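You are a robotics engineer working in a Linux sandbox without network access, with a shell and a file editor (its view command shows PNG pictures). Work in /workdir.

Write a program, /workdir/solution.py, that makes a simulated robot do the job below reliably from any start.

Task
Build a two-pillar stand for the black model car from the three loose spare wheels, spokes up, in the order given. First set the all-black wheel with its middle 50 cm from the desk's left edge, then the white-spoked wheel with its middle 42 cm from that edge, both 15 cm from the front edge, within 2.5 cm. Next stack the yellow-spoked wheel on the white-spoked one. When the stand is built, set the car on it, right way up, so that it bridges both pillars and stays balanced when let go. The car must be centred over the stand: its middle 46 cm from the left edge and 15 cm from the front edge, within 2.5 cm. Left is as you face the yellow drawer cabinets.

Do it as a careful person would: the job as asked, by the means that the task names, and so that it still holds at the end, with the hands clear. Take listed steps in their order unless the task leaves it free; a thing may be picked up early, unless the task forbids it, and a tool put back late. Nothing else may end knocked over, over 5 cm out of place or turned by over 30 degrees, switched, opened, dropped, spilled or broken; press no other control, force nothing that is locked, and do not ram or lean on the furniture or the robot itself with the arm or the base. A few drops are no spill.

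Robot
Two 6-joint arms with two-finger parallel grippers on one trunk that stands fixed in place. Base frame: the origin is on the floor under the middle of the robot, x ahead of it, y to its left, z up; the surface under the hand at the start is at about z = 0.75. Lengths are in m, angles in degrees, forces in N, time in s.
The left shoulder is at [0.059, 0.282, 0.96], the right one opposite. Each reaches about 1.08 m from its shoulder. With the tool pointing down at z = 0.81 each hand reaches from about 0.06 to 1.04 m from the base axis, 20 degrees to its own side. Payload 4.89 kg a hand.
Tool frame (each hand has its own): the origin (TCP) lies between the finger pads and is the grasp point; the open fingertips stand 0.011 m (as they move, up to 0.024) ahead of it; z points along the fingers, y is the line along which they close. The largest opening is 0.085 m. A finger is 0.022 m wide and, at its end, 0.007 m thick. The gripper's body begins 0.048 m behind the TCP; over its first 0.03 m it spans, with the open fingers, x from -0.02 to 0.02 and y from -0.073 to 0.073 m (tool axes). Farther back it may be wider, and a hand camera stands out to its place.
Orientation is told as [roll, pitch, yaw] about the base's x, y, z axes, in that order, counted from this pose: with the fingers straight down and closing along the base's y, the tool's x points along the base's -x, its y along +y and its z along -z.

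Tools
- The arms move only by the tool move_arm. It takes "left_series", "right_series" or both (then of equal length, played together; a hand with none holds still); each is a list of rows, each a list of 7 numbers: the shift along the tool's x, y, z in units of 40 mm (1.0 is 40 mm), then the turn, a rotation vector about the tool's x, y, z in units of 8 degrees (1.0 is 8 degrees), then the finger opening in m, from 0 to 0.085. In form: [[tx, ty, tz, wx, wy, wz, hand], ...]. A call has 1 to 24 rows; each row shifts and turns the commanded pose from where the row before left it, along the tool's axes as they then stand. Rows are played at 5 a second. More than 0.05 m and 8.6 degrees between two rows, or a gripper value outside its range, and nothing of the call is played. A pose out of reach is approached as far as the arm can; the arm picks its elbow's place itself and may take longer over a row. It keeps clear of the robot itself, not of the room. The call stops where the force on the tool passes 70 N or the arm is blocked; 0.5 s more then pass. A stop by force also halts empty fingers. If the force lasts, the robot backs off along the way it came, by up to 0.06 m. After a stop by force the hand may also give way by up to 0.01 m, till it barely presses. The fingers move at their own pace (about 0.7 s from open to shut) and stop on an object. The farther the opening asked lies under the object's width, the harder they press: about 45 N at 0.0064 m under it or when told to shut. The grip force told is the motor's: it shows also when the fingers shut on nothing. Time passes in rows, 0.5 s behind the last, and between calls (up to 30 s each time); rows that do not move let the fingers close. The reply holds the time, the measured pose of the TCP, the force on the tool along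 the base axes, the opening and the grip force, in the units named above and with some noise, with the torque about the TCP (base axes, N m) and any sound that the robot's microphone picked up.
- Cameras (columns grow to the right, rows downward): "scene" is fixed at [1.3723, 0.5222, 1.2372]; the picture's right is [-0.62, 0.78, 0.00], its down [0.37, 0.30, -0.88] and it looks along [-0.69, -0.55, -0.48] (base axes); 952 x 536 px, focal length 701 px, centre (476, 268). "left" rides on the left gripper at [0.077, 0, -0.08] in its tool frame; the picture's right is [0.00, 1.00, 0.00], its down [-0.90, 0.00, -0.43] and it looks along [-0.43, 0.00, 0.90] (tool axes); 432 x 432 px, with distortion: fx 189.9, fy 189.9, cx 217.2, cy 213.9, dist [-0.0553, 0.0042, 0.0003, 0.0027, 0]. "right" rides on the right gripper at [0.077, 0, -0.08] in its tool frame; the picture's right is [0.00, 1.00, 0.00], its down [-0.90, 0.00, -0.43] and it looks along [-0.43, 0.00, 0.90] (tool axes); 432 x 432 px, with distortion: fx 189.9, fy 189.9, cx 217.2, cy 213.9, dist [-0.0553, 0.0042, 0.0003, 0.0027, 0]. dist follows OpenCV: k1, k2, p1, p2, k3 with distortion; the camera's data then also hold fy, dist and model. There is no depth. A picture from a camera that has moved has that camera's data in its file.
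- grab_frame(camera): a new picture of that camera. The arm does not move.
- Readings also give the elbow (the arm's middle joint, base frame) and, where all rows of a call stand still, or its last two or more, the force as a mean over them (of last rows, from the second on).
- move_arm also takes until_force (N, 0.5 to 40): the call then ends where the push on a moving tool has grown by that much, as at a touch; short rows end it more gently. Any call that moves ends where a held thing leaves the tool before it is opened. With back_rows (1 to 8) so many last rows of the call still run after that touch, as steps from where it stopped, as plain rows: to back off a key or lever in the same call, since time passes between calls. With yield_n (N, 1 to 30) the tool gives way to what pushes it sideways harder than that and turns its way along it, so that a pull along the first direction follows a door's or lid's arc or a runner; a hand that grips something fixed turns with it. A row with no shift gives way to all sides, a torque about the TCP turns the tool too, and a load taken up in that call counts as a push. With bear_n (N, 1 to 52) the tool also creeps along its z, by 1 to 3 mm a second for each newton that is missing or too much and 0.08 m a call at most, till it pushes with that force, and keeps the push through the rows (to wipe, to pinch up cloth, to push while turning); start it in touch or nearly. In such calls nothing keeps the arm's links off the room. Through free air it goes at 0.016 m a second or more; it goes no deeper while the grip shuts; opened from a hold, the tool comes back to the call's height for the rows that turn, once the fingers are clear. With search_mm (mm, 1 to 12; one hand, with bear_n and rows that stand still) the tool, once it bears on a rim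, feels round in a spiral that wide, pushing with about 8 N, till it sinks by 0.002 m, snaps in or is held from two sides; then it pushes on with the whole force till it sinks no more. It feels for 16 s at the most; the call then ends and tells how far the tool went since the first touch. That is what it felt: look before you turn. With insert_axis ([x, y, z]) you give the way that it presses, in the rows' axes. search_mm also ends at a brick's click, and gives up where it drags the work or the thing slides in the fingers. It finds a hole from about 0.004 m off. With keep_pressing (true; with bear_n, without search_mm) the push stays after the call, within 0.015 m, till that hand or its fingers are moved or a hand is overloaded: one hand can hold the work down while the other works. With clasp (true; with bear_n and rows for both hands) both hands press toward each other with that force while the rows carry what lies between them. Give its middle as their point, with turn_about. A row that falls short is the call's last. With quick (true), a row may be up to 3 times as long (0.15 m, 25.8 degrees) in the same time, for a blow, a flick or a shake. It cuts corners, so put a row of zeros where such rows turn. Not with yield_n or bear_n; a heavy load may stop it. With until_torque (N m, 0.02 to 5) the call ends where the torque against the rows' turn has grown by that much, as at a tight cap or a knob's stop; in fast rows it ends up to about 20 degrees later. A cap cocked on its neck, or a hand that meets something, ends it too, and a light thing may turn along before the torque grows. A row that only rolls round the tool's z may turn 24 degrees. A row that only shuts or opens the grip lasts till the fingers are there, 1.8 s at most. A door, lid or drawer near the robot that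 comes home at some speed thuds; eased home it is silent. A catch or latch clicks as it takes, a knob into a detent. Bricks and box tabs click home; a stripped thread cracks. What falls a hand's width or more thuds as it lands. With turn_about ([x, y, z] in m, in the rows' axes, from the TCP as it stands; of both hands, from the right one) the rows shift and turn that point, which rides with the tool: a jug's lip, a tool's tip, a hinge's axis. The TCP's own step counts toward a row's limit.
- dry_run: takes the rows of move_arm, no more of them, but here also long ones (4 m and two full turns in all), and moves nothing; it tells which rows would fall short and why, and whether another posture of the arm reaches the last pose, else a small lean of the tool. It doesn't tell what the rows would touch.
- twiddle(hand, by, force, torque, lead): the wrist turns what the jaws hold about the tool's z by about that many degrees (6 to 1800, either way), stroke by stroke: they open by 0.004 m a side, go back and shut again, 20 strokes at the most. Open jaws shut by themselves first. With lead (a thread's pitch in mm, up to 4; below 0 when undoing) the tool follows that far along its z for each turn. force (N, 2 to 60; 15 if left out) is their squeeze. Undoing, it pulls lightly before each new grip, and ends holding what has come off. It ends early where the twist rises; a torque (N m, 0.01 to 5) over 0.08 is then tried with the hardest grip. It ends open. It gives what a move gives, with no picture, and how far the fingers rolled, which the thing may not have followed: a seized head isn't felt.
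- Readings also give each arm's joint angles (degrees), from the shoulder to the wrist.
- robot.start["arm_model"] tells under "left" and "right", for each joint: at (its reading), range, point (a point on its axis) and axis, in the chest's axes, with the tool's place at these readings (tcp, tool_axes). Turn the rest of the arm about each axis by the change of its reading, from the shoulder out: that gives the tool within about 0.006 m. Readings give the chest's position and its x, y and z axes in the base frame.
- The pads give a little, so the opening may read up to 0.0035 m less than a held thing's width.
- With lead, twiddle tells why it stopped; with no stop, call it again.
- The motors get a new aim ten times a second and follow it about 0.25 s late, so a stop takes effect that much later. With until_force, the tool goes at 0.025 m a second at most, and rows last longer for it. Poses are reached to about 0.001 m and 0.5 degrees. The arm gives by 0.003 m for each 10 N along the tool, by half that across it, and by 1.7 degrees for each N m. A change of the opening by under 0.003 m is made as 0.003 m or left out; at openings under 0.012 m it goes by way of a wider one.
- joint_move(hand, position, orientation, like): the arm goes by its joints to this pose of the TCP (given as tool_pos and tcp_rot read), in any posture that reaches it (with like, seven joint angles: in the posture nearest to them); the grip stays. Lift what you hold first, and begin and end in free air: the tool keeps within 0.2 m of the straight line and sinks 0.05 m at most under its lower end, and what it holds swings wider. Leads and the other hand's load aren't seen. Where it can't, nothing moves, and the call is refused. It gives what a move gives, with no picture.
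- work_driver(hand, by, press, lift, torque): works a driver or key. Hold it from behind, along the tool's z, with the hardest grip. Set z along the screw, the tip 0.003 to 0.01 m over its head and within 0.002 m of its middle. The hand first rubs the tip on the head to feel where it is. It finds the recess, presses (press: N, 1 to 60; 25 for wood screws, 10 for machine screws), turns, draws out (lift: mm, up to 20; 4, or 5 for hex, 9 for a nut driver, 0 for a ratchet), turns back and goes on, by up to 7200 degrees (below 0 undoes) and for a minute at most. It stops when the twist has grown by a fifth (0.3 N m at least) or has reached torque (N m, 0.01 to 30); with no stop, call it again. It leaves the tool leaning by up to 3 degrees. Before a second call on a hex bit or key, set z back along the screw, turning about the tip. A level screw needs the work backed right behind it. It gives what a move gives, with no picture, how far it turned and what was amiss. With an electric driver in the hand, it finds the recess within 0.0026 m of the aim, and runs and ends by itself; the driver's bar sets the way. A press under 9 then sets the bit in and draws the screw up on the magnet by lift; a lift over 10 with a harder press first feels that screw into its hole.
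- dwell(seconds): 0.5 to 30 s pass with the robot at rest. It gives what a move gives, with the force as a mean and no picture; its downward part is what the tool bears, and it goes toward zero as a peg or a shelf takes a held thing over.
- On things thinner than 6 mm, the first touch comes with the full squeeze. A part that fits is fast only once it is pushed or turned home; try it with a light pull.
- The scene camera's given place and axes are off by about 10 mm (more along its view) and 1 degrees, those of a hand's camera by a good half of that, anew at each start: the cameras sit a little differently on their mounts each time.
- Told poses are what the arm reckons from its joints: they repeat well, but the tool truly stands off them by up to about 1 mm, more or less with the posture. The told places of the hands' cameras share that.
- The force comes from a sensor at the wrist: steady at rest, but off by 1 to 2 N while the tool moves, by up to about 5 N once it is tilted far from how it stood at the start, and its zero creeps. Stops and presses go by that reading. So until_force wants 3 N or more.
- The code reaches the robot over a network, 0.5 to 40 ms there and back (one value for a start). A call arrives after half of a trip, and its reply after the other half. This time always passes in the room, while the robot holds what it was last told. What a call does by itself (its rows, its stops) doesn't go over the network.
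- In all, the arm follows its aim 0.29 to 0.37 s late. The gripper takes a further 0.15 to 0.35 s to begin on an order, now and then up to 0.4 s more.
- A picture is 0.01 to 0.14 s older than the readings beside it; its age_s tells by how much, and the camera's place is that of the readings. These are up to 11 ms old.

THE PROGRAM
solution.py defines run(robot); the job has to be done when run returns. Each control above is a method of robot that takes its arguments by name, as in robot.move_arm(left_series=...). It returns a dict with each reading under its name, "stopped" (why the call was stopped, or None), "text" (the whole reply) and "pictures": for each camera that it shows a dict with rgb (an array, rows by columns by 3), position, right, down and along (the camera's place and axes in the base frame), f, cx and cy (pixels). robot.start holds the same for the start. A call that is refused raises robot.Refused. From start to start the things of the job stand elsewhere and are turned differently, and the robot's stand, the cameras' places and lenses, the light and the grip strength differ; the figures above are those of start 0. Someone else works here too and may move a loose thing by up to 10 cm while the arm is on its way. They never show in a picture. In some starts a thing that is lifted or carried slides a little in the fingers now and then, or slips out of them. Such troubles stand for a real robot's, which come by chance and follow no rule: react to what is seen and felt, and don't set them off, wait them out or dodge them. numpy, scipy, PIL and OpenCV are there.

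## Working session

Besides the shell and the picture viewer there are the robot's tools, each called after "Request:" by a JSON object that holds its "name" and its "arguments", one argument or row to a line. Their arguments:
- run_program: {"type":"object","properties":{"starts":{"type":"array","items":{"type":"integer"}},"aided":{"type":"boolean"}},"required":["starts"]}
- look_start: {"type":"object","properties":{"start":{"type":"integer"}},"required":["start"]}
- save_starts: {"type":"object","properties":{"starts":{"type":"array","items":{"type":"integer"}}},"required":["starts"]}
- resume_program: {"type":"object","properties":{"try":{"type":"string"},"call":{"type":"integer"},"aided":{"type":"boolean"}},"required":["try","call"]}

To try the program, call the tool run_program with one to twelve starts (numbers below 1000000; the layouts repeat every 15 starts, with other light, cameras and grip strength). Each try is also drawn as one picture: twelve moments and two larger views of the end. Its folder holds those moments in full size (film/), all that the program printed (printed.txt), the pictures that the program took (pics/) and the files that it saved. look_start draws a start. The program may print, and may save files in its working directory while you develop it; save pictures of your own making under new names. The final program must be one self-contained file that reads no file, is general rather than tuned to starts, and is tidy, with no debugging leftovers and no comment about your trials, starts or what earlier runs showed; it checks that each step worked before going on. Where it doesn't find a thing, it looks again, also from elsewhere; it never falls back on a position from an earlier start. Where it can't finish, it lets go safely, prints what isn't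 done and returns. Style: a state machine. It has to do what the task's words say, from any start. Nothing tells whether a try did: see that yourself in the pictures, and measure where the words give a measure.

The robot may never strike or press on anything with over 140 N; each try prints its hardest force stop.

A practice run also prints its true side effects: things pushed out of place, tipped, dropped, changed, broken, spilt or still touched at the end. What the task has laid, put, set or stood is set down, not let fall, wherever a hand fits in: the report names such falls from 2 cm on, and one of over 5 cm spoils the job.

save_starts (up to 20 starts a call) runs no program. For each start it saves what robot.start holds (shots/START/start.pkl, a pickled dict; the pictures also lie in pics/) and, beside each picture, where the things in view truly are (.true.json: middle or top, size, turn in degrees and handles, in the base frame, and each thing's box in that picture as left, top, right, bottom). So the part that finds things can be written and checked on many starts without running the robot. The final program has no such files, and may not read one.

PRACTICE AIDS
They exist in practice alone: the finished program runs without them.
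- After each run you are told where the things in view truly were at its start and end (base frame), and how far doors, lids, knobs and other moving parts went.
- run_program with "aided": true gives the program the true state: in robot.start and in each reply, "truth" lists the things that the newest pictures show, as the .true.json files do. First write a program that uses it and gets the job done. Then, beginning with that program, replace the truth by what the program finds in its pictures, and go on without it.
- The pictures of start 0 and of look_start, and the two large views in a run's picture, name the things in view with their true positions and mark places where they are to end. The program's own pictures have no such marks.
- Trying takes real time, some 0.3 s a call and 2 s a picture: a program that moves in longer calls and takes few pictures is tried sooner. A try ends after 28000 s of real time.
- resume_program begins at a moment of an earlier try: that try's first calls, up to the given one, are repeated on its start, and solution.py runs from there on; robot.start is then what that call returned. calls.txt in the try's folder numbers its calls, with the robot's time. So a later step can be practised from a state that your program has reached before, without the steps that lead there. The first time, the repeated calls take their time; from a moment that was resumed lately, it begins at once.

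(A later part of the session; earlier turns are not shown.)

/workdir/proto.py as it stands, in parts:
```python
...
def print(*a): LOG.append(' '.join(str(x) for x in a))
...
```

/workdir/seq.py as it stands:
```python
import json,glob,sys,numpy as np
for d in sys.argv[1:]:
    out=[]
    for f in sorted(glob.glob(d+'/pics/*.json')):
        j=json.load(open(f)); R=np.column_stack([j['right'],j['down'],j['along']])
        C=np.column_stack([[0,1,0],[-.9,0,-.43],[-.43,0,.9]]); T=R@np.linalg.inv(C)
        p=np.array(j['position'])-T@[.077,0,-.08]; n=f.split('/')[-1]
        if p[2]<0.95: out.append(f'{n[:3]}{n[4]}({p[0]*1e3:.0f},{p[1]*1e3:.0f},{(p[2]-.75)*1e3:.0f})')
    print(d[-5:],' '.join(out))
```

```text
truly, at the start (base frame, m): black wheel middle [0.738, -0.06, 0.767], turned -91.0 degrees; desk front strip top [0.755, -0.3, 0.75], turned -90.0 degrees; white spoked wheel middle [0.854, -0.03, 0.76], turned -91.0 degrees; yellow spoked wheel middle [0.865, 0.37, 0.76], turned -66.0 degrees; model car chassis middle [0.773, -0.343, 0.782], turned 0.0 degrees; rear left car wheel middle [0.724, -0.262, 0.773], turned to 0.0 degrees (shut 0.0, open 360.0); rear right car wheel middle [0.822, -0.262, 0.773], turned to 0.0 degrees (shut 0.0, open 360.0); front left car wheel middle [0.724, -0.41, 0.773], turned to 0.0 degrees (shut 0.0, open 360.0); bind plug middle [0.958, -0.164, 0.767], turned -78.0 degrees; receiver middle [0.941, -0.167, 0.757], turned -78.0 degrees; bind loop middle [0.976, -0.162, 0.783]; front right car wheel middle [0.822, -0.41, 0.773], turned to 0.0 degrees (shut 0.0, open 360.0); steering servo middle [0.953, -0.206, 0.757], turned -68.0 degrees; servo lead middle [0.977, -0.184, 0.761]; throttle lead middle [0.997, -0.155, 0.775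]; throttle trigger middle [1.019, -0.307, 0.871], turned to 0.0 degrees (shut 0.0, open 22.0)
truly, at the end (base frame, m): black wheel middle [0.77, 0.15, 0.767], turned -91.0 degrees; desk front strip top [0.755, -0.3, 0.75], turned -90.0 degrees; white spoked wheel middle [0.769, 0.23, 0.76], turned -91.0 degrees; yellow spoked wheel middle [0.77, 0.231, 0.78], turned -66.0 degrees; model car chassis middle [0.77, 0.181, 0.811], turned 0.0 degrees; sealed label carton middle [0.754, 0.457, 0.765], turned -90.0 degrees; rear left car wheel middle [0.72, 0.262, 0.808], turned to -2.2 degrees (shut 0.0, open 360.0); front left car wheel middle [0.721, 0.114, 0.797], turned to -0.7 degrees (shut 0.0, open 360.0); rear right car wheel middle [0.818, 0.263, 0.808], turned to -2.7 degrees (shut 0.0, open 360.0); front right car wheel middle [0.819, 0.115, 0.797], turned to -2.3 degrees (shut 0.0, open 360.0); bind plug middle [0.958, -0.164, 0.767], turned -78.0 degrees; receiver middle [0.941, -0.167, 0.757], turned -78.0 degrees; bind loop middle [0.976, -0.162, 0.783]; steering servo middle [0.953, -0.206, 0.757], turned -68.0 degrees; servo lead middle [0.977, -0.184, 0.761]; throttle lead middle [0.997, -0.155, 0.775]
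truly, parts that move: rear left car wheel turns from 0 (shut) to 360 (open) degrees: 0 at the start, -2.2 to 0 on the way, -2.2 at the end; rear right car wheel turns from 0 (shut) to 360 (open) degrees: 0 at the start, -2.7 to 0 on the way, -2.7 at the end; front left car wheel turns from 0 (shut) to 360 (open) degrees: 0 at the start, -0.7 to 0 on the way, -0.7 at the end; front right car wheel turns from 0 (shut) to 360 (open) degrees: 0 at the start, -2.3 to 0 on the way, -2.3 at the end; throttle trigger turns from 0 (shut) to 22 (open) degrees: 0 at the start, 0 to 0 on the way, 0 at the end; steering trim knob turns from -120 (shut) to 120 (open) degrees: -0 at the start, -0 to -0 on the way, -0 at the end; steering rate knob turns from -120 (shut) to 120 (open) degrees: -0 at the start, -0 to -0 on the way, -0 at the end; throttle trim knob turns from -120 (shut) to 120 (open) degrees: -0 at the start, -0 to -0 on the way, -0 at the end
Done: the stand is built and the car rests on it.

start 4017: the program ran to its end; ended at 165 s after 125 calls; force stops 0; side effects: none; picture: runs/013_start4017/film.png
truly, at the start (base frame, m): black wheel middle [0.766, -0.159, 0.767], turned 151.0 degrees; desk front strip top [0.705, -0.4, 0.75], turned -90.0 degrees; white spoked wheel middle [0.879, -0.12, 0.76], turned -90.0 degrees; yellow spoked wheel middle [0.885, 0.215, 0.76], turned -6.0 degrees; model car chassis middle [0.787, -0.467, 0.782], turned 0.0 degrees; rear left car wheel middle [0.738, -0.386, 0.773], turned to 0.0 degrees (shut 0.0, open 360.0); brake knob middle [0.916, -0.476, 0.909], turned to -0.0 degrees (shut -120.0, open 120.0); front left car wheel middle [0.738, -0.534, 0.773], turned to 0.0 degrees (shut 0.0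, open 360.0); rear right car wheel middle [0.836, -0.386, 0.773], turned to 0.0 degrees (shut 0.0, open 360.0); front right car wheel middle [0.836, -0.534, 0.773], turned to 0.0 degrees (shut 0.0, open 360.0); transmitter middle [0.955, -0.43, 0.846], turned -121.0 degrees; throttle trigger middle [0.969, -0.406, 0.871], turned to 0.0 degrees (shut 0.0, open 22.0); steering wheel middle [0.996, -0.425, 0.902], turned to -0.0 degrees (shut 0.0, open 35.0); steering servo middle [0.903, -0.305, 0.757], turned -68.0 degrees; receiver middle [0.891, -0.267, 0.757], turned -78.0 degrees; bind loop middle [0.926, -0.262, 0.783]
truly, at the end (base frame, m): black wheel middle [0.72, 0.05, 0.767], turned 148.0 degrees; desk front strip top [0.705, -0.4, 0.75], turned -90.0 degrees; white spoked wheel middle [0.72, 0.13, 0.76], turned -90.0 degrees; yellow spoked wheel middle [0.72, 0.13, 0.78], turned -7.0 degrees; model car chassis middle [0.721, 0.08, 0.811], turned -1.0 degrees; rear left car wheel middle [0.673, 0.162, 0.808], turned to -1.7 degrees (shut 0.0, open 360.0); front left car wheel middle [0.672, 0.014, 0.797], turned to -0.3 degrees (shut 0.0, open 360.0); sealed label carton middle [0.779, 0.357, 0.765], turned -90.0 degrees; rear right car wheel middle [0.771, 0.161, 0.807], turned to -2.8 degrees (shut 0.0, open 360.0); front right car wheel middle [0.77, 0.013, 0.797], turned to 1.3 degrees (shut 0.0, open 360.0); receiver middle [0.891, -0.267, 0.757], turned -78.0 degrees; bind loop middle [0.926, -0.262, 0.783]; steering servo middle [0.903, -0.305, 0.757], turned -68.0 degrees; servo lead middle [0.927, -0.284, 0.761]; throttle lead middle [0.947, -0.255, 0.775]; green pack plug middle [0.888, 0.18, 0.753], turned 4.0 degrees
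truly, parts that move: rear left car wheel turns from 0 (shut) to 360 (open) degrees: 0 at the start, -1.7 to 0 on the way, -1.7 at the end; brake knob turns from -120 (shut) to 120 (open) degrees: -0 at the start, -0 to -0 on the way, -0 at the end; front left car wheel turns from 0 (shut) to 360 (open) degrees: 0 at the start, -0.3 to 0.5 on the way, -0.3 at the end; rear right car wheel turns from 0 (shut) to 360 (open) degrees: 0 at the start, -2.8 to 0 on the way, -2.8 at the end; front right car wheel turns from 0 (shut) to 360 (open) degrees: 0 at the start, -0.1 to 1.3 on the way, 1.3 at the end; throttle trigger turns from 0 (shut) to 22 (open) degrees: 0 at the start, 0 to 0 on the way, 0 at the end; steering wheel turns from 0 (shut) to 35 (open) degrees: -0 at the start, -0 to -0 on the way, -0 at the end; transmitter power switch slides from 0 (shut) to 5 (open) mm: 0 at the start, 0 to 0 on the way, 0 at the end
The all-black wheel is not where it was seen.
Done: the stand is built and the car rests on it.

start 4018: the program ran to its end; ended at 167 s after 127 calls; force stops 0; side effects: none; picture: runs/013_start4018/film.png
truly, at the start (base frame, m): black wheel middle [0.705, -0.084, 0.767], turned 152.0 degrees; desk front strip top [0.705, -0.35, 0.75], turned -90.0 degrees; white spoked wheel middle [0.832, -0.07, 0.76], turned -90.0 degrees; yellow spoked wheel middle [0.822, 0.257, 0.76], turned 83.0 degrees; model car chassis middle [0.735, -0.383, 0.782], turned 0.0 degrees; rear left car wheel middle [0.686, -0.302, 0.773], turned to 0.0 degrees (shut 0.0, open 360.0); rear right car wheel middle [0.784, -0.302, 0.773], turned to 0.0 degrees (shut 0.0, open 360.0); front left car wheel middle [0.686, -0.45, 0.773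], turned to 0.0 degrees (shut 0.0, open 360.0); steering rate knob middle [0.927, -0.407, 0.919], turned to -0.0 degrees (shut -120.0, open 120.0); steering trim knob middle [0.939, -0.388, 0.929], turned to -0.0 degrees (shut -120.0, open 120.0); brake knob middle [0.916, -0.426, 0.909], turned to -0.0 degrees (shut -120.0, open 120.0); front right car wheel middle [0.784, -0.45, 0.773], turned to 0.0 degrees (shut 0.0, open 360.0); throttle rate knob middle [0.944, -0.417, 0.919], turned to -0.0 degrees (shut -120.0, open 120.0); throttle trim knob middle [0.956, -0.398, 0.929], turned to -0.0 degrees (shut -120.0, open 120.0); transmitter middle [0.955, -0.381, 0.846], turned -121.0 degrees; throttle trigger middle [0.969, -0.357, 0.871], turned to 0.0 degrees (shut 0.0, open 22.0)
truly, at the end (base frame, m): black wheel middle [0.722, 0.098, 0.767], turned 159.0 degrees; desk front strip top [0.705, -0.35, 0.75], turned -90.0 degrees; white spoked wheel middle [0.721, 0.178, 0.76], turned -90.0 degrees; yellow spoked wheel middle [0.721, 0.178, 0.78], turned 83.0 degrees; model car chassis middle [0.722, 0.127, 0.811], turned 1.0 degrees; sealed label carton middle [0.732, 0.407, 0.765], turned -90.0 degrees; rear left car wheel middle [0.671, 0.208, 0.808], turned to -1.1 degrees (shut 0.0, open 360.0); front left car wheel middle [0.674, 0.06, 0.797], turned to -0.8 degrees (shut 0.0, open 360.0); rear right car wheel middle [0.769, 0.209, 0.808], turned to -2.1 degrees (shut 0.0, open 360.0); front right car wheel middle [0.772, 0.062, 0.797], turned to 0.3 degrees (shut 0.0, open 360.0); bind plug middle [0.908, -0.214, 0.767], turned -78.0 degrees; receiver middle [0.891, -0.217, 0.757], turned -78.0 degrees; bind loop middle [0.926, -0.212, 0.783]; steering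 servo middle [0.903, -0.256, 0.757], turned -68.0 degrees; green pack plug middle [0.888, 0.23, 0.753], turned 4.0 degrees; servo lead middle [0.927, -0.234, 0.761]
truly, parts that move: rear left car wheel turns from 0 (shut) to 360 (open) degrees: 0 at the start, -1.1 to 0 on the way, -1.1 at the end; rear right car wheel turns from 0 (shut) to 360 (open) degrees: 0 at the start, -2.1 to 0 on the way, -2.1 at the end; front left car wheel turns from 0 (shut) to 360 (open) degrees: 0 at the start, -0.8 to 0 on the way, -0.8 at the end; steering rate knob turns from -120 (shut) to 120 (open) degrees: -0 at the start, -0 to -0 on the way, -0 at the end; steering trim knob turns from -120 (shut) to 120 (open) degrees: -0 at the start, -0 to -0 on the way, -0 at the end; brake knob turns from -120 (shut) to 120 (open) degrees: -0 at the start, -0 to -0 on the way, -0 at the end; front right car wheel turns from 0 (shut) to 360 (open) degrees: 0 at the start, 0 to 0.3 on the way, 0.3 at the end; throttle rate knob turns from -120 (shut) to 120 (open) degrees: -0 at the start, -0 to -0 on the way, -0 at the end
The all-black wheel is not where it was seen.
Done: the stand is built and the car rests on it.

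start 4019: the program ran to its end; ended at 158 s after 114 calls; force stops 0; side effects: none; picture: runs/013_start4019/film.png
truly, at the start (base frame, m): black wheel middle [0.737, -0.081, 0.767], turned -66.0 degrees; desk front strip top [0.705, -0.35, 0.75], turned -90.0 degrees; white spoked wheel middle [0.86, -0.07, 0.76], turned -90.0 degrees; yellow spoked wheel middle [0.861, 0.328, 0.76], turned -72.0 degrees; model car chassis middle [0.78, -0.307, 0.782], turned 0.0 degrees; rear left car wheel middle [0.731, -0.226, 0.773], turned to 0.0 degrees (shut 0.0, open 360.0); front left car wheel middle [0.731, -0.374, 0.773], turned to 0.0 degrees (shut 0.0, open 360.0); rear right car wheel middle [0.829, -0.226, 0.773], turned to 0.0 degrees (shut 0.0, open 360.0); front right car wheel middle [0.829, -0.374, 0.773], turned to 0.0 degrees (shut 0.0, open 360.0); steering rate knob middle [0.927, -0.407, 0.919], turned to -0.0 degrees (shut -120.0, open 120.0); steering trim knob middle [0.939, -0.388, 0.929], turned to -0.0 degrees (shut -120.0, open 120.0); brake knob middle [0.916, -0.426, 0.909], turned to -0.0 degrees (shut -120.0, open 120.0); throttle rate knob middle [0.944, -0.417, 0.919], turned to -0.0 degrees (shut -120.0, open 120.0); throttle trim knob middle [0.956, -0.398, 0.929], turned to -0.0 degrees (shut -120.0, open 120.0); transmitter middle [0.955, -0.381, 0.846], turned -121.0 degrees; throttle trigger middle [0.969, -0.357, 0.871], turned to 0.0 degrees (shut 0.0, open 22.0)
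truly, at the end (base frame, m): black wheel middle [0.721, 0.102, 0.767], turned -66.0 degrees; desk front strip top [0.705, -0.35, 0.75], turned -90.0 degrees; white spoked wheel middle [0.72, 0.182, 0.76], turned -90.0 degrees; yellow spoked wheel middle [0.72, 0.182, 0.78], turned -72.0 degrees; model car chassis middle [0.723, 0.135, 0.812], turned 1.0 degrees; sealed label carton middle [0.76, 0.407, 0.765], turned -90.0 degrees; rear left car wheel middle [0.673, 0.216, 0.808], turned to -0.6 degrees (shut 0.0, open 360.0); front left car wheel middle [0.675, 0.068, 0.798], turned to 0.2 degrees (shut 0.0, open 360.0); rear right car wheel middle [0.771, 0.217, 0.807], turned to -0.9 degrees (shut 0.0, open 360.0); front right car wheel middle [0.773, 0.069, 0.797], turned to -0.6 degrees (shut 0.0, open 360.0); bind plug middle [0.908, -0.214, 0.767], turned -78.0 degrees; receiver middle [0.891, -0.217, 0.757], turned -78.0 degrees; bind loop middle [0.926, -0.212, 0.783]; steering servo middle [0.903, -0.256, 0.757], turned -68.0 degrees; servo lead middle [0.927, -0.234, 0.761]; throttle lead middle [0.947, -0.205, 0.775]
truly, parts that move: rear left car wheel turns from 0 (shut) to 360 (open) degrees: 0 at the start, -0.6 to 0 on the way, -0.6 at the end; front left car wheel turns from 0 (shut) to 360 (open) degrees: 0 at the start, 0 to 0.2 on the way, 0.2 at the end; rear right car wheel turns from 0 (shut) to 360 (open) degrees: 0 at the start, -0.9 to 0 on the way, -0.9 at the end; front right car wheel turns from 0 (shut) to 360 (open) degrees: 0 at the start, -0.6 to 0 on the way, -0.6 at the end; steering rate knob turns from -120 (shut) to 120 (open) degrees: -0 at the start, -0 to -0 on the way, -0 at the end; steering trim knob turns from -120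 (shut) to 120 (open) degrees: -0 at the start, -0 to -0 on the way, -0 at the end; brake knob turns from -120 (shut) to 120 (open) degrees: -0 at the start, -0 to -0 on the way, -0 at the end; throttle rate knob turns from -120 (shut) to 120 (open) degrees: -0 at the start, -0 to -0 on the way, -0 at the end
Done: the stand is built and the car rests on it.

start 4006: the program ran to its end; ended at 164 s after 117 calls; force stops 0; side effects: none; picture: runs/013_start4006/film.png
truly, at the start (base frame, m): black wheel middle [0.749, -0.082, 0.767], turned -126.0 degrees; desk front strip top [0.705, -0.35, 0.75], turned -90.0 degrees; white spoked wheel middle [0.878, -0.07, 0.76], turned -90.0 degrees; yellow spoked wheel middle [0.872, 0.303, 0.76], turned 38.0 degrees; model car chassis middle [0.781, -0.304, 0.782], turned 0.0 degrees; sealed label carton middle [0.778, 0.407, 0.765], turned -90.0 degrees; green pack plug middle [0.888, 0.23, 0.753], turned 4.0 degrees; rear left car wheel middle [0.732, -0.223, 0.773], turned to 0.0 degrees (shut 0.0, open 360.0); green pack lead middle [0.884, 0.175, 0.753]; gold pack plug middle [0.943, 0.23, 0.753], turned 4.0 degrees; gold pack lead middle [0.939, 0.175, 0.753]; front left car wheel middle [0.732, -0.371, 0.773], turned to 0.0 degrees (shut 0.0, open 360.0); green label pack middle [0.885, 0.08, 0.758], turned -90.0 degrees; rear right car wheel middle [0.83, -0.223, 0.773], turned to 0.0 degrees (shut 0.0, open 360.0)
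truly, at the end (base frame, m): black wheel middle [0.72, 0.1, 0.767], turned -126.0 degrees; desk front strip top [0.705, -0.35, 0.75], turned -90.0 degrees; white spoked wheel middle [0.719, 0.181, 0.76], turned -90.0 degrees; yellow spoked wheel middle [0.719, 0.181, 0.78], turned 38.0 degrees; model car chassis middle [0.722, 0.131, 0.811], turned 1.0 degrees; rear left car wheel middle [0.671, 0.212, 0.808], turned to -0.3 degrees (shut 0.0, open 360.0); front left car wheel middle [0.674, 0.064, 0.797], turned to 0.3 degrees (shut 0.0, open 360.0); sealed label carton middle [0.778, 0.407, 0.765], turned -90.0 degrees; rear right car wheel middle [0.769, 0.214, 0.807], turned to -0.6 degrees (shut 0.0, open 360.0); front right car wheel middle [0.772, 0.066, 0.797], turned to 0.3 degrees (shut 0.0, open 360.0); bind plug middle [0.908, -0.213, 0.767], turned -78.0 degrees; receiver middle [0.891, -0.217, 0.757], turned -78.0 degrees; bind loop middle [0.926, -0.212, 0.783]; steering servo middle [0.903, -0.255, 0.757], turned -68.0 degrees; servo lead middle [0.927, -0.234, 0.761]; throttle lead middle [0.947, -0.205, 0.775]
truly, parts that move: rear left car wheel turns from 0 (shut) to 360 (open) degrees: 0 at the start, -0.3 to 0 on the way, -0.3 at the end; front left car wheel turns from 0 (shut) to 360 (open) degrees: 0 at the start, 0 to 0.3 on the way, 0.3 at the end; rear right car wheel turns from 0 (shut) to 360 (open) degrees: 0 at the start, -0.6 to 0.1 on the way, -0.6 at the end; charge current dial turns from -60 (shut) to 60 (open) degrees: -0 at the start, -0 to -0 on the way, -0 at the end; charger start key slides from 0 (shut) to 2 (open) mm: -0 at the start, -0 to -0 on the way, -0 at the end; front right car wheel turns from 0 (shut) to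 360 (open) degrees: 0 at the start, 0 to 0.3 on the way, 0.3 at the end; steering trim knob turns from -120 (shut) to 120 (open) degrees: -0 at the start, -0 to -0 on the way, -0 at the end; steering rate knob turns from -120 (shut) to 120 (open) degrees: -0 at the start, -0 to -0 on the way, -0 at the end
Done: the stand is built and the car rests on it.

start 4007: the program ran to its end; ended at 174 s after 128 calls; force stops 0; side effects: none; picture: runs/013_start4007/film.png
truly, at the start (base frame, m): black wheel middle [0.644, -0.034, 0.767], turned 85.0 degrees; desk front strip top [0.655, -0.3, 0.75], turned -90.0 degrees; white spoked wheel middle [0.773, -0.017, 0.76], turned 150.0 degrees; yellow spoked wheel middle [0.752, 0.163, 0.76], turned -99.0 degrees; model car chassis middle [0.691, -0.298, 0.782], turned 0.0 degrees; rear left car wheel middle [0.642, -0.217, 0.773], turned to 0.0 degrees (shut 0.0, open 360.0); front left car wheel middle [0.642, -0.365, 0.773], turned to 0.0 degrees (shut 0.0, open 360.0); sealed label carton middle [0.66, 0.457, 0.765], turned -90.0 degrees; rear right car wheel middle [0.74, -0.217, 0.773], turned to 0.0 degrees (shut 0.0, open 360.0); steering rate knob middle [0.877, -0.357, 0.919], turned to -0.0 degrees (shut -120.0, open 120.0); steering trim knob middle [0.889, -0.338, 0.929], turned to -0.0 degrees (shut -120.0, open 120.0); brake knob middle [0.866, -0.376, 0.909], turned to -0.0 degrees (shut -120.0, open 120.0); front right car wheel middle [0.74, -0.365, 0.773], turned to 0.0 degrees (shut 0.0, open 360.0); throttle rate knob middle [0.894, -0.367, 0.919], turned to -0.0 degrees (shut -120.0, open 120.0); throttle trim knob middle [0.906, -0.348, 0.929], turned to -0.0 degrees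 (shut -120.0, open 120.0); throttle trigger middle [0.919, -0.307, 0.871], turned to 0.0 degrees (shut 0.0, open 22.0)
truly, at the end (base frame, m): black wheel middle [0.671, 0.148, 0.767], turned 84.0 degrees; desk front strip top [0.655, -0.3, 0.75], turned -90.0 degrees; white spoked wheel middle [0.669, 0.23, 0.76], turned 150.0 degrees; yellow spoked wheel middle [0.669, 0.23, 0.78], turned -106.0 degrees; model car chassis middle [0.671, 0.181, 0.811], turned 2.0 degrees; sealed label carton middle [0.66, 0.457, 0.765], turned -90.0 degrees; rear left car wheel middle [0.62, 0.261, 0.808], turned to 0.2 degrees (shut 0.0, open 360.0); front left car wheel middle [0.625, 0.113, 0.797], turned to 0.8 degrees (shut 0.0, open 360.0); rear right car wheel middle [0.718, 0.264, 0.807], turned to -0.4 degrees (shut 0.0, open 360.0); front right car wheel middle [0.723, 0.116, 0.797], turned to 1.7 degrees (shut 0.0, open 360.0); receiver middle [0.841, -0.167, 0.757], turned -78.0 degrees; servo spline middle [0.837, -0.209, 0.757], turned to -0.0 degrees (shut -60.0, open 60.0); steering servo middle [0.853, -0.206, 0.757], turned -68.0 degrees; servo lead middle [0.877, -0.184, 0.761]; throttle lead middle [0.897, -0.155, 0.775]; green label pack middle [0.835, 0.13, 0.758], turned -90.0 degrees
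truly, parts that move: rear left car wheel turns from 0 (shut) to 360 (open) degrees: 0 at the start, 0 to 0.2 on the way, 0.2 at the end; front left car wheel turns from 0 (shut) to 360 (open) degrees: 0 at the start, 0 to 0.8 on the way, 0.8 at the end; rear right car wheel turns from 0 (shut) to 360 (open) degrees: 0 at the start, -0.4 to 0 on the way, -0.4 at the end; steering rate knob turns from -120 (shut) to 120 (open) degrees: -0 at the start, -0 to -0 on the way, -0 at the end; steering trim knob turns from -120 (shut) to 120 (open) degrees: -0 at the start, -0 to -0 on the way, -0 at the end; brake knob turns from -120 (shut) to 120 (open) degrees: -0 at the start, -0 to -0 on the way, -0 at the end; front right car wheel turns from 0 (shut) to 360 (open) degrees: 0 at the start, -0.1 to 1.7 on the way, 1.7 at the end; throttle rate knob turns from -120 (shut) to 120 (open) degrees: -0 at the start, -0 to -0 on the way, -0 at the end
The yellow-spoked wheel is not where it was seen.
Done: the stand is built and the car rests on it.

start 4008: the program ran to its end; ended at 166 s after 124 calls; force stops 0; side effects: none; picture: runs/013_start4008/film.png
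truly, at the start (base frame, m): black wheel middle [0.7, -0.147, 0.767], turned 28.0 degrees; desk front strip top [0.705, -0.4, 0.75], turned -90.0 degrees; white spoked wheel middle [0.823, -0.103, 0.76], turned -174.0 degrees; yellow spoked wheel middle [0.808, 0.219, 0.76], turned 89.0 degrees; model car chassis middle [0.731, -0.328, 0.782], turned 0.0 degrees; rear left car wheel middle [0.682, -0.247, 0.773], turned to 0.0 degrees (shut 0.0, open 360.0); front left car wheel middle [0.682, -0.395, 0.773], turned to 0.0 degrees (shut 0.0, open 360.0); rear right car wheel middle [0.78, -0.247, 0.773], turned to 0.0 degrees (shut 0.0, open 360.0); front right car wheel middle [0.78, -0.395, 0.773], turned to 0.0 degrees (shut 0.0, open 360.0); sealed label carton middle [0.729, 0.357, 0.765], turned -90.0 degrees; receiver middle [0.891, -0.267, 0.757], turned -78.0 degrees; steering trim knob middle [0.939, -0.438, 0.929], turned to -0.0 degrees (shut -120.0, open 120.0); steering rate knob middle [0.927, -0.457, 0.919], turned to -0.0 degrees (shut -120.0, open 120.0); green pack plug middle [0.888, 0.18, 0.753], turned 4.0 degrees; brake knob middle [0.916, -0.476, 0.909], turned to -0.0 degrees (shut -120.0, open 120.0); green pack lead middle [0.885, 0.125, 0.753]
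truly, at the end (base frame, m): black wheel middle [0.721, 0.051, 0.767], turned 29.0 degrees; desk front strip top [0.705, -0.4, 0.75], turned -90.0 degrees; white spoked wheel middle [0.72, 0.131, 0.76], turned -174.0 degrees; yellow spoked wheel middle [0.72, 0.131, 0.78], turned 89.0 degrees; model car chassis middle [0.722, 0.082, 0.811], turned 2.0 degrees; sealed label carton middle [0.729, 0.357, 0.765], turned -90.0 degrees; rear left car wheel middle [0.671, 0.162, 0.808], turned to -0.5 degrees (shut 0.0, open 360.0); front left car wheel middle [0.675, 0.014, 0.797], turned to -0.2 degrees (shut 0.0, open 360.0); rear right car wheel middle [0.769, 0.165, 0.808], turned to -1.7 degrees (shut 0.0, open 360.0); front right car wheel middle [0.773, 0.018, 0.797], turned to 2.5 degrees (shut 0.0, open 360.0); receiver middle [0.891, -0.267, 0.757], turned -78.0 degrees; steering servo middle [0.903, -0.306, 0.757], turned -68.0 degrees; servo lead middle [0.927, -0.284, 0.761]; throttle lead middle [0.947, -0.255, 0.775]; green pack plug middle [0.888, 0.18, 0.753], turned 4.0 degrees; green label pack middle [0.885, 0.03, 0.758], turned -90.0 degrees
truly, parts that move: rear left car wheel turns from 0 (shut) to 360 (open) degrees: 0 at the start, -0.5 to 0 on the way, -0.5 at the end; front left car wheel turns from 0 (shut) to 360 (open) degrees: 0 at the start, -0.2 to 0 on the way, -0.2 at the end; rear right car wheel turns from 0 (shut) to 360 (open) degrees: 0 at the start, -1.7 to 0.1 on the way, -1.7 at the end; front right car wheel turns from 0 (shut) to 360 (open) degrees: 0 at the start, 0 to 2.5 on the way, 2.5 at the end; steering trim knob turns from -120 (shut) to 120 (open) degrees: -0 at the start, -0 to -0 on the way, -0 at the end; steering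 rate knob turns from -120 (shut) to 120 (open) degrees: -0 at the start, -0 to -0 on the way, -0 at the end; brake knob turns from -120 (shut) to 120 (open) degrees: -0 at the start, -0 to -0 on the way, -0 at the end; charge current dial turns from -60 (shut) to 60 (open) degrees: -0 at the start, -0 to -0 on the way, -0 at the end
The all-black wheel is not where it was seen.
Done: the stand is built and the car rests on it.

start 4009: the program ran to its end; ended at 175 s after 127 calls; force stops 0; side effects: none; picture: runs/013_start4009/film.png
truly, at the start (base frame, m): black wheel middle [0.703, -0.05, 0.767], turned -90.0 degrees; desk front strip top [0.705, -0.3, 0.75], turned -90.0 degrees; white spoked wheel middle [0.799, -0.03, 0.76], turned -144.0 degrees; yellow spoked wheel middle [0.817, 0.232, 0.76], turned 76.0 degrees; model car chassis middle [0.719, -0.259, 0.782], turned 0.0 degrees; front left car wheel middle [0.67, -0.326, 0.773], turned to 0.0 degrees (shut 0.0, open 360.0); rear left car wheel middle [0.67, -0.178, 0.773], turned to 0.0 degrees (shut 0.0, open 360.0); front right car wheel middle [0.768, -0.326, 0.773], turned to 0.0 degrees (shut 0.0, open 360.0); rear right car wheel middle [0.768, -0.178, 0.773], turned to 0.0 degrees (shut 0.0, open 360.0); brake knob middle [0.916, -0.376, 0.909], turned to -0.0 degrees (shut -120.0, open 120.0); steering rate knob middle [0.927, -0.357, 0.919], turned to -0.0 degrees (shut -120.0, open 120.0); steering trim knob middle [0.939, -0.338, 0.929], turned to -0.0 degrees (shut -120.0, open 120.0); throttle rate knob middle [0.944, -0.367, 0.919], turned to -0.0 degrees (shut -120.0, open 120.0); transmitter middle [0.955, -0.331, 0.846], turned -121.0 degrees; throttle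 trigger middle [0.969, -0.307, 0.871], turned to 0.0 degrees (shut 0.0, open 22.0); steering servo middle [0.903, -0.206, 0.757], turned -68.0 degrees
truly, at the end (base frame, m): black wheel middle [0.721, 0.149, 0.767], turned -90.0 degrees; desk front strip top [0.705, -0.3, 0.75], turned -90.0 degrees; white spoked wheel middle [0.719, 0.23, 0.76], turned -144.0 degrees; yellow spoked wheel middle [0.718, 0.229, 0.78], turned 75.0 degrees; model car chassis middle [0.721, 0.18, 0.811], turned 2.0 degrees; sealed label carton middle [0.713, 0.457, 0.765], turned -90.0 degrees; rear left car wheel middle [0.668, 0.259, 0.808], turned to -0.6 degrees (shut 0.0, open 360.0); front left car wheel middle [0.674, 0.112, 0.797], turned to 0.0 degrees (shut 0.0, open 360.0); rear right car wheel middle [0.766, 0.263, 0.808], turned to 0.3 degrees (shut 0.0, open 360.0); front right car wheel middle [0.772, 0.116, 0.797], turned to 3.2 degrees (shut 0.0, open 360.0); bind plug middle [0.908, -0.164, 0.767], turned -78.0 degrees; receiver middle [0.891, -0.167, 0.757], turned -78.0 degrees; throttle plug middle [0.909, -0.169, 0.767], turned -78.0 degrees; bind loop middle [0.926, -0.162, 0.783]; steering servo middle [0.903, -0.206, 0.757], turned -68.0 degrees; servo lead middle [0.927, -0.184, 0.761]
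truly, parts that move: front left car wheel turns from 0 (shut) to 360 (open) degrees: 0 at the start, -0.1 to 0 on the way, 0 at the end; rear left car wheel turns from 0 (shut) to 360 (open) degrees: 0 at the start, -0.6 to 0 on the way, -0.6 at the end; front right car wheel turns from 0 (shut) to 360 (open) degrees: 0 at the start, -0.2 to 3.2 on the way, 3.2 at the end; rear right car wheel turns from 0 (shut) to 360 (open) degrees: 0 at the start, -0.2 to 0.3 on the way, 0.3 at the end; brake knob turns from -120 (shut) to 120 (open) degrees: -0 at the start, -0 to -0 on the way, -0 at the end; steering rate knob turns from -120 (shut) to 120 (open) degrees: -0 at the start, -0 to -0 on the way, -0 at the end; steering trim knob turns from -120 (shut) to 120 (open) degrees: -0 at the start, -0 to -0 on the way, -0 at the end; throttle rate knob turns from -120 (shut) to 120 (open) degrees: -0 at the start, -0 to -0 on the way, -0 at the end
The white-spoked wheel is not where it was seen.
Done: the stand is built and the car rests on it.

start 4010: the program ran to its end; ended at 173 s after 128 calls; force stops 0; side effects: none; picture: runs/013_start4010/film.png
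truly, at the start (base frame, m): black wheel middle [0.746, -0.1, 0.767], turned -90.0 degrees; desk front strip top [0.705, -0.35, 0.75], turned -90.0 degrees; white spoked wheel middle [0.833, -0.08, 0.76], turned -139.0 degrees; yellow spoked wheel middle [0.811, 0.204, 0.76], turned 101.0 degrees; model car chassis middle [0.776, -0.307, 0.782], turned 0.0 degrees; sealed label carton middle [0.756, 0.407, 0.765], turned -90.0 degrees; rear left car wheel middle [0.727, -0.226, 0.773], turned to 0.0 degrees (shut 0.0, open 360.0); green pack plug middle [0.888, 0.23, 0.753], turned 4.0 degrees; front left car wheel middle [0.727, -0.374, 0.773], turned to 0.0 degrees (shut 0.0, open 360.0); rear right car wheel middle [0.825, -0.226, 0.773], turned to 0.0 degrees (shut 0.0, open 360.0); green pack lead middle [0.885, 0.175, 0.753]; gold pack plug middle [0.943, 0.23, 0.753], turned 4.0 degrees; gold pack lead middle [0.94, 0.175, 0.753]; green label pack middle [0.885, 0.08, 0.758], turned -90.0 degrees; front right car wheel middle [0.825, -0.374, 0.773], turned to 0.0 degrees (shut 0.0, open 360.0); receiver middle [0.891, -0.217, 0.757], turned -78.0 degrees
truly, at the end (base frame, m): black wheel middle [0.719, 0.101, 0.767], turned -101.0 degrees; desk front strip top [0.705, -0.35, 0.75], turned -90.0 degrees; white spoked wheel middle [0.717, 0.18, 0.76], turned -140.0 degrees; yellow spoked wheel middle [0.718, 0.18, 0.78], turned 101.0 degrees; model car chassis middle [0.718, 0.132, 0.811], turned 1.0 degrees; sealed label carton middle [0.756, 0.407, 0.765], turned -90.0 degrees; rear left car wheel middle [0.667, 0.212, 0.808], turned to -0.3 degrees (shut 0.0, open 360.0); front left car wheel middle [0.67, 0.065, 0.797], turned to -0.2 degrees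 (shut 0.0, open 360.0); rear right car wheel middle [0.765, 0.214, 0.808], turned to -0.8 degrees (shut 0.0, open 360.0); front right car wheel middle [0.768, 0.066, 0.797], turned to 2.9 degrees (shut 0.0, open 360.0); bind plug middle [0.908, -0.214, 0.767], turned -78.0 degrees; receiver middle [0.891, -0.217, 0.757], turned -78.0 degrees; bind loop middle [0.926, -0.212, 0.783]; steering servo middle [0.903, -0.256, 0.757], turned -68.0 degrees; servo lead middle [0.927, -0.234, 0.761]; throttle lead middle [0.947, -0.205, 0.775]
truly, parts that move: rear left car wheel turns from 0 (shut) to 360 (open) degrees: 0 at the start, -0.3 to 0 on the way, -0.3 at the end; front left car wheel turns from 0 (shut) to 360 (open) degrees: 0 at the start, -0.3 to 0 on the way, -0.2 at the end; rear right car wheel turns from 0 (shut) to 360 (open) degrees: 0 at the start, -0.8 to 0 on the way, -0.8 at the end; front right car wheel turns from 0 (shut) to 360 (open) degrees: 0 at the start, 0 to 2.9 on the way, 2.9 at the end; charge current dial turns from -60 (shut) to 60 (open) degrees: -0 at the start, -0 to -0 on the way, -0 at the end; charger start key slides from 0 (shut) to 2 (open) mm: -0 at the start, -0 to -0 on the way, -0 at the end; throttle trigger turns from 0 (shut) to 22 (open) degrees: 0 at the start, 0 to 0 on the way, 0 at the end; steering trim knob turns from -120 (shut) to 120 (open) degrees: -0 at the start, -0 to -0 on the way, -0 at the end
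The all-black wheel slid down in the fingers.
Done: the stand is built and the car rests on it.
```

View /workdir/runs/013_start4005/film.png

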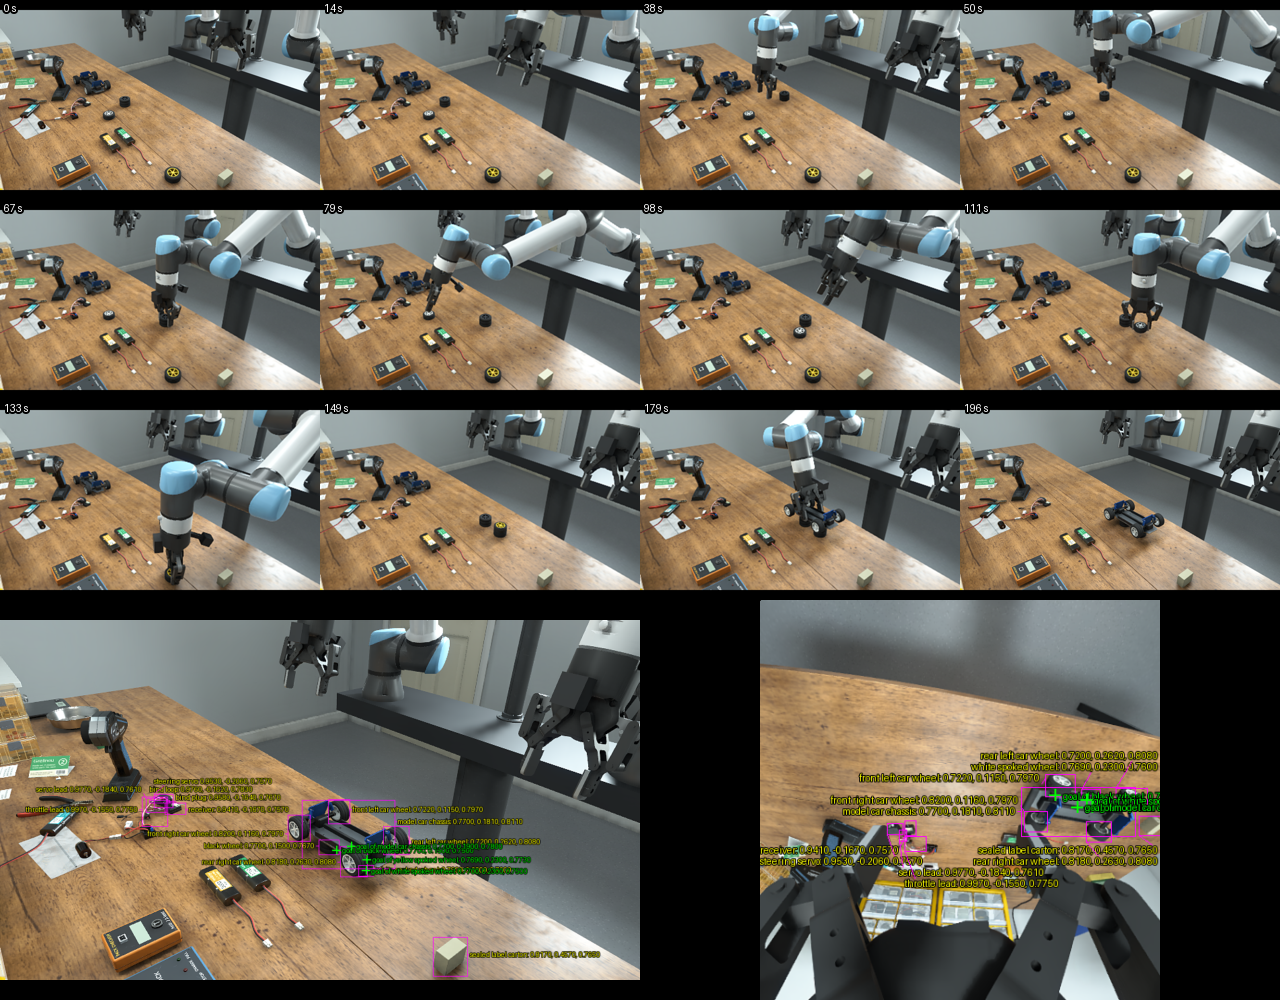

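```bash
cd /workdir && for s in 4005 4017 4018 4007 4008 4009 4010; do python seq.py runs/013_start$s | python -c "
import sys,re
t=sys.stdin.read().split(); P=[tuple(map(int,re.findall(r'\((-?\d+),(-?\d+),(-?\d+)',x)[0])) for x in t[1:]]
low=[P[i] for i in range(2,len(P)) if P[i][2]<30 and P[i-1][2]>50 and P[i-2][2]>70 and abs(P[i][1]-P[i-2][1])<6]
print(t[0],'grasped at',[p[:2] for p in low])"; done; python seq.py runs/013_start4005 | cut -c1-900; md5sum solution.py runs/013_start4005/solution.py
```

```text
t4005 grasped at [(720, -58), (910, -16), (827, 191), (916, 360), (855, -336)]
t4017 grasped at [(720, -133), (878, -119), (885, 215), (786, -459)]
t4018 grasped at [(675, -139), (831, -70), (822, 256), (734, -375)]
t4007 grasped at [(643, -36), (774, -18), (721, 90), (690, -292)]
t4008 grasped at [(721, -91), (822, -104), (810, 219), (730, -322)]
t4009 grasped at [(702, -50), (789, -86), (818, 232), (718, -253)]
t4010 grasped at [(748, -101), (734, -2), (834, -82), (811, 203), (778, -301)]
t4005 023r(800,-67,154) 025r(817,-67,86) 027r(817,-67,64) 032r(809,-67,160) 036l(722,-59,154) 039l(721,-58,84) 041l(720,-59,62) 043l(720,-58,25) 047l(741,33,45) 050l(764,137,46) 052l(768,151,45) 056l(769,150,25) 060l(770,149,160) 064l(866,10,145) 066l(910,-16,87) 069l(910,-15,66) 071l(910,-16,27) 075l(872,81,47) 077l(829,189,51) 083l(764,232,156) 087l(827,190,154) 089l(828,190,84) 092l(827,189,62) 094l(827,191,24) 098l(769,230,45) 101l(769,230,25) 106l(769,230,159) 110l(917,361,155) 112l(917,360,84) 114l(917,360,63) 116l(916,360,24) 120l(842,296,44) 122l(770,230,58) 126l(769,230,45) 130l(769,230,160) 134r(855,-372,146) 136r(856,-335,82) 139r(856,-336,59) 141r(855,-336,22) 145r(839,-234,42) 148r(820,-118,42) 151r(800,-2,42) 154r(781,114,64) 158r(770,186,69) 162r(771,185,52) 166r(771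,168,157)
096391f05257035d21a937558b9c3052  solution.py
096391f05257035d21a937558b9c3052  runs/013_start4005/solution.py
```

Request:
{"name": "run_program", "arguments": {
  "starts": [4011,4012,4013]
}}

```text
start 4011: the program ran to its end; ended at 160 s after 124 calls; force stops 0; side effects: none; picture: runs/014_start4011/film.png
truly, at the start (base frame, m): black wheel middle [0.791, -0.089, 0.767], turned -113.0 degrees; desk front strip top [0.705, -0.35, 0.75], turned -90.0 degrees; white spoked wheel middle [0.879, -0.07, 0.76], turned -90.0 degrees; yellow spoked wheel middle [0.891, 0.274, 0.76], turned 72.0 degrees; model car chassis middle [0.818, -0.257, 0.782], turned 0.0 degrees; sealed label carton middle [0.779, 0.407, 0.765], turned -90.0 degrees; rear left car wheel middle [0.769, -0.176, 0.773], turned to 0.0 degrees (shut 0.0, open 360.0); green pack plug middle [0.888, 0.23, 0.753], turned 4.0 degrees; front left car wheel middle [0.769, -0.324, 0.773], turned to 0.0 degrees (shut 0.0, open 360.0); green pack lead middle [0.885, 0.175, 0.753]; gold pack plug middle [0.943, 0.23, 0.753], turned 4.0 degrees; rear right car wheel middle [0.867, -0.176, 0.773], turned to 0.0 degrees (shut 0.0, open 360.0); gold pack lead middle [0.94, 0.175, 0.753]; green label pack middle [0.885, 0.08, 0.758], turned -90.0 degrees
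truly, at the end (base frame, m): black wheel middle [0.719, 0.098, 0.767], turned -120.0 degrees; desk front strip top [0.705, -0.35, 0.75], turned -90.0 degrees; white spoked wheel middle [0.719, 0.18, 0.76], turned -90.0 degrees; yellow spoked wheel middle [0.719, 0.181, 0.78], turned 72.0 degrees; model car chassis middle [0.719, 0.131, 0.811], turned 1.0 degrees; rear left car wheel middle [0.669, 0.211, 0.807], turned to -0.7 degrees (shut 0.0, open 360.0); front left car wheel middle [0.67, 0.064, 0.797], turned to -0.8 degrees (shut 0.0, open 360.0); sealed label carton middle [0.779, 0.407, 0.765], turned -90.0 degrees; rear right car wheel middle [0.767, 0.213, 0.808], turned to -1.1 degrees (shut 0.0, open 360.0); front right car wheel middle [0.768, 0.065, 0.797], turned to -0.8 degrees (shut 0.0, open 360.0); bind plug middle [0.908, -0.214, 0.767], turned -78.0 degrees; receiver middle [0.891, -0.217, 0.757], turned -78.0 degrees; bind loop middle [0.926, -0.212, 0.783]; steering servo middle [0.903, -0.256, 0.757], turned -68.0 degrees; servo lead middle [0.927, -0.234, 0.761]; throttle lead middle [0.947, -0.205, 0.775]
truly, parts that move: rear left car wheel turns from 0 (shut) to 360 (open) degrees: 0 at the start, -0.7 to 0 on the way, -0.7 at the end; front left car wheel turns from 0 (shut) to 360 (open) degrees: 0 at the start, -0.8 to 0 on the way, -0.8 at the end; rear right car wheel turns from 0 (shut) to 360 (open) degrees: 0 at the start, -1.1 to 0 on the way, -1.1 at the end; charge current dial turns from -60 (shut) to 60 (open) degrees: -0 at the start, -0 to -0 on the way, -0 at the end; charger start key slides from 0 (shut) to 2 (open) mm: -0 at the start, -0 to -0 on the way, -0 at the end; front right car wheel turns from 0 (shut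) to 360 (open) degrees: 0 at the start, -0.8 to 0 on the way, -0.8 at the end; steering trim knob turns from -120 (shut) to 120 (open) degrees: -0 at the start, -0 to -0 on the way, -0 at the end; steering rate knob turns from -120 (shut) to 120 (open) degrees: -0 at the start, -0 to -0 on the way, -0 at the end
The all-black wheel is not where it was seen.
Done: the stand is built and the car rests on it.

start 4012: the program ran to its end; ended at 154 s after 117 calls; force stops 0; side effects: none; picture: runs/014_start4012/film.png
truly, at the start (base frame, m): black wheel middle [0.721, -0.103, 0.767], turned -2.0 degrees; desk front strip top [0.705, -0.35, 0.75], turned -90.0 degrees; white spoked wheel middle [0.836, -0.063, 0.76], turned -5.0 degrees; yellow spoked wheel middle [0.83, 0.251, 0.76], turned -87.0 degrees; model car chassis middle [0.752, -0.342, 0.782], turned 0.0 degrees; rear left car wheel middle [0.703, -0.261, 0.773], turned to 0.0 degrees (shut 0.0, open 360.0); rear right car wheel middle [0.801, -0.261, 0.773], turned to 0.0 degrees (shut 0.0, open 360.0); front left car wheel middle [0.703, -0.409, 0.773], turned to 0.0 degrees (shut 0.0, open 360.0); front right car wheel middle [0.801, -0.409, 0.773], turned to 0.0 degrees (shut 0.0, open 360.0); steering trim knob middle [0.939, -0.388, 0.929], turned to -0.0 degrees (shut -120.0, open 120.0); bind plug middle [0.908, -0.214, 0.767], turned -78.0 degrees; receiver middle [0.891, -0.217, 0.757], turned -78.0 degrees; bind loop middle [0.926, -0.212, 0.783]; steering servo middle [0.903, -0.256, 0.757], turned -68.0 degrees; sealed label carton middle [0.75, 0.407, 0.765], turned -90.0 degrees; throttle trigger middle [0.969, -0.357, 0.871], turned to 0.0 degrees (shut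 0.0, open 22.0)
truly, at the end (base frame, m): black wheel middle [0.72, 0.099, 0.767], turned -2.0 degrees; desk front strip top [0.705, -0.35, 0.75], turned -90.0 degrees; white spoked wheel middle [0.718, 0.179, 0.76], turned -5.0 degrees; yellow spoked wheel middle [0.719, 0.178, 0.78], turned -87.0 degrees; model car chassis middle [0.719, 0.128, 0.811], turned 1.0 degrees; sealed label carton middle [0.75, 0.407, 0.765], turned -90.0 degrees; rear left car wheel middle [0.669, 0.209, 0.808], turned to -0.2 degrees (shut 0.0, open 360.0); front left car wheel middle [0.671, 0.061, 0.797], turned to 0.1 degrees (shut 0.0, open 360.0); rear right car wheel middle [0.767, 0.211, 0.808], turned to -1.0 degrees (shut 0.0, open 360.0); front right car wheel middle [0.769, 0.063, 0.797], turned to -0.3 degrees (shut 0.0, open 360.0); bind plug middle [0.908, -0.214, 0.767], turned -78.0 degrees; receiver middle [0.891, -0.217, 0.757], turned -78.0 degrees; bind loop middle [0.926, -0.212, 0.783]; steering servo middle [0.903, -0.256, 0.757], turned -68.0 degrees; servo lead middle [0.927, -0.234, 0.761]; throttle lead middle [0.947, -0.205, 0.775]
truly, parts that move: rear left car wheel turns from 0 (shut) to 360 (open) degrees: 0 at the start, -0.2 to 0 on the way, -0.2 at the end; rear right car wheel turns from 0 (shut) to 360 (open) degrees: 0 at the start, -1 to 0 on the way, -1 at the end; front left car wheel turns from 0 (shut) to 360 (open) degrees: 0 at the start, 0 to 0.1 on the way, 0.1 at the end; front right car wheel turns from 0 (shut) to 360 (open) degrees: 0 at the start, -0.3 to 0.1 on the way, -0.3 at the end; steering trim knob turns from -120 (shut) to 120 (open) degrees: -0 at the start, -0 to -0 on the way, -0 at the end; throttle trigger turns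 from 0 (shut) to 22 (open) degrees: 0 at the start, 0 to 0 on the way, 0 at the end; charge current dial turns from -60 (shut) to 60 (open) degrees: -0 at the start, -0 to -0 on the way, -0 at the end; charger start key slides from 0 (shut) to 2 (open) mm: -0 at the start, -0 to -0 on the way, -0 at the end
Done: the stand is built and the car rests on it.

start 4013: the program ran to its end; ended at 171 s after 130 calls; force stops 0; side effects: none; picture: runs/014_start4013/film.png
truly, at the start (base frame, m): black wheel middle [0.719, -0.05, 0.767], turned -90.0 degrees; desk front strip top [0.705, -0.3, 0.75], turned -90.0 degrees; white spoked wheel middle [0.829, -0.02, 0.76], turned -90.0 degrees; yellow spoked wheel middle [0.848, 0.329, 0.76], turned -169.0 degrees; model car chassis middle [0.767, -0.342, 0.782], turned 0.0 degrees; rear left car wheel middle [0.718, -0.261, 0.773], turned to 0.0 degrees (shut 0.0, open 360.0); front left car wheel middle [0.718, -0.409, 0.773], turned to 0.0 degrees (shut 0.0, open 360.0); rear right car wheel middle [0.816, -0.261, 0.773], turned to 0.0 degrees (shut 0.0, open 360.0); sealed label carton middle [0.729, 0.457, 0.765], turned -90.0 degrees; front right car wheel middle [0.816, -0.409, 0.773], turned to 0.0 degrees (shut 0.0, open 360.0); transmitter middle [0.955, -0.331, 0.846], turned -121.0 degrees; steering servo middle [0.903, -0.206, 0.757], turned -68.0 degrees; throttle trigger middle [0.969, -0.307, 0.871], turned to 0.0 degrees (shut 0.0, open 22.0); receiver middle [0.891, -0.167, 0.757], turned -78.0 degrees; bind plug middle [0.908, -0.164, 0.767], turned -78.0 degrees; bind loop middle [0.926, -0.162, 0.783]
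truly, at the end (base frame, m): black wheel middle [0.721, 0.151, 0.767], turned -90.0 degrees; desk front strip top [0.705, -0.3, 0.75], turned -90.0 degrees; white spoked wheel middle [0.718, 0.23, 0.76], turned -95.0 degrees; yellow spoked wheel middle [0.718, 0.23, 0.78], turned -170.0 degrees; model car chassis middle [0.721, 0.181, 0.811], turned 4.0 degrees; sealed label carton middle [0.729, 0.457, 0.765], turned -90.0 degrees; rear left car wheel middle [0.667, 0.259, 0.808], turned to -0.9 degrees (shut 0.0, open 360.0); front left car wheel middle [0.677, 0.112, 0.797], turned to -0.1 degrees (shut 0.0, open 360.0); rear right car wheel middle [0.765, 0.266, 0.807], turned to -0.4 degrees (shut 0.0, open 360.0); front right car wheel middle [0.774, 0.118, 0.797], turned to 0.1 degrees (shut 0.0, open 360.0); receiver middle [0.891, -0.167, 0.757], turned -78.0 degrees; steering servo middle [0.903, -0.206, 0.757], turned -68.0 degrees; green pack plug middle [0.888, 0.28, 0.753], turned 4.0 degrees; servo lead middle [0.927, -0.184, 0.761]; throttle lead middle [0.947, -0.155, 0.775]; green label pack middle [0.885, 0.13, 0.758], turned -90.0 degrees
truly, parts that move: rear left car wheel turns from 0 (shut) to 360 (open) degrees: 0 at the start, -0.9 to 0 on the way, -0.9 at the end; front left car wheel turns from 0 (shut) to 360 (open) degrees: 0 at the start, -0.1 to 0 on the way, -0.1 at the end; rear right car wheel turns from 0 (shut) to 360 (open) degrees: 0 at the start, -0.4 to 0 on the way, -0.4 at the end; front right car wheel turns from 0 (shut) to 360 (open) degrees: 0 at the start, -0.1 to 0.1 on the way, 0.1 at the end; throttle trigger turns from 0 (shut) to 22 (open) degrees: 0 at the start, 0 to 0 on the way, 0 at the end; steering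 trim knob turns from -120 (shut) to 120 (open) degrees: -0 at the start, -0 to -0 on the way, -0 at the end; steering rate knob turns from -120 (shut) to 120 (open) degrees: -0 at the start, -0 to -0 on the way, -0 at the end; brake knob turns from -120 (shut) to 120 (open) degrees: -0 at the start, -0 to -0 on the way, -0 at the end
The white-spoked wheel slipped out of the fingers.
Done: the stand is built and the car rests on it.
```

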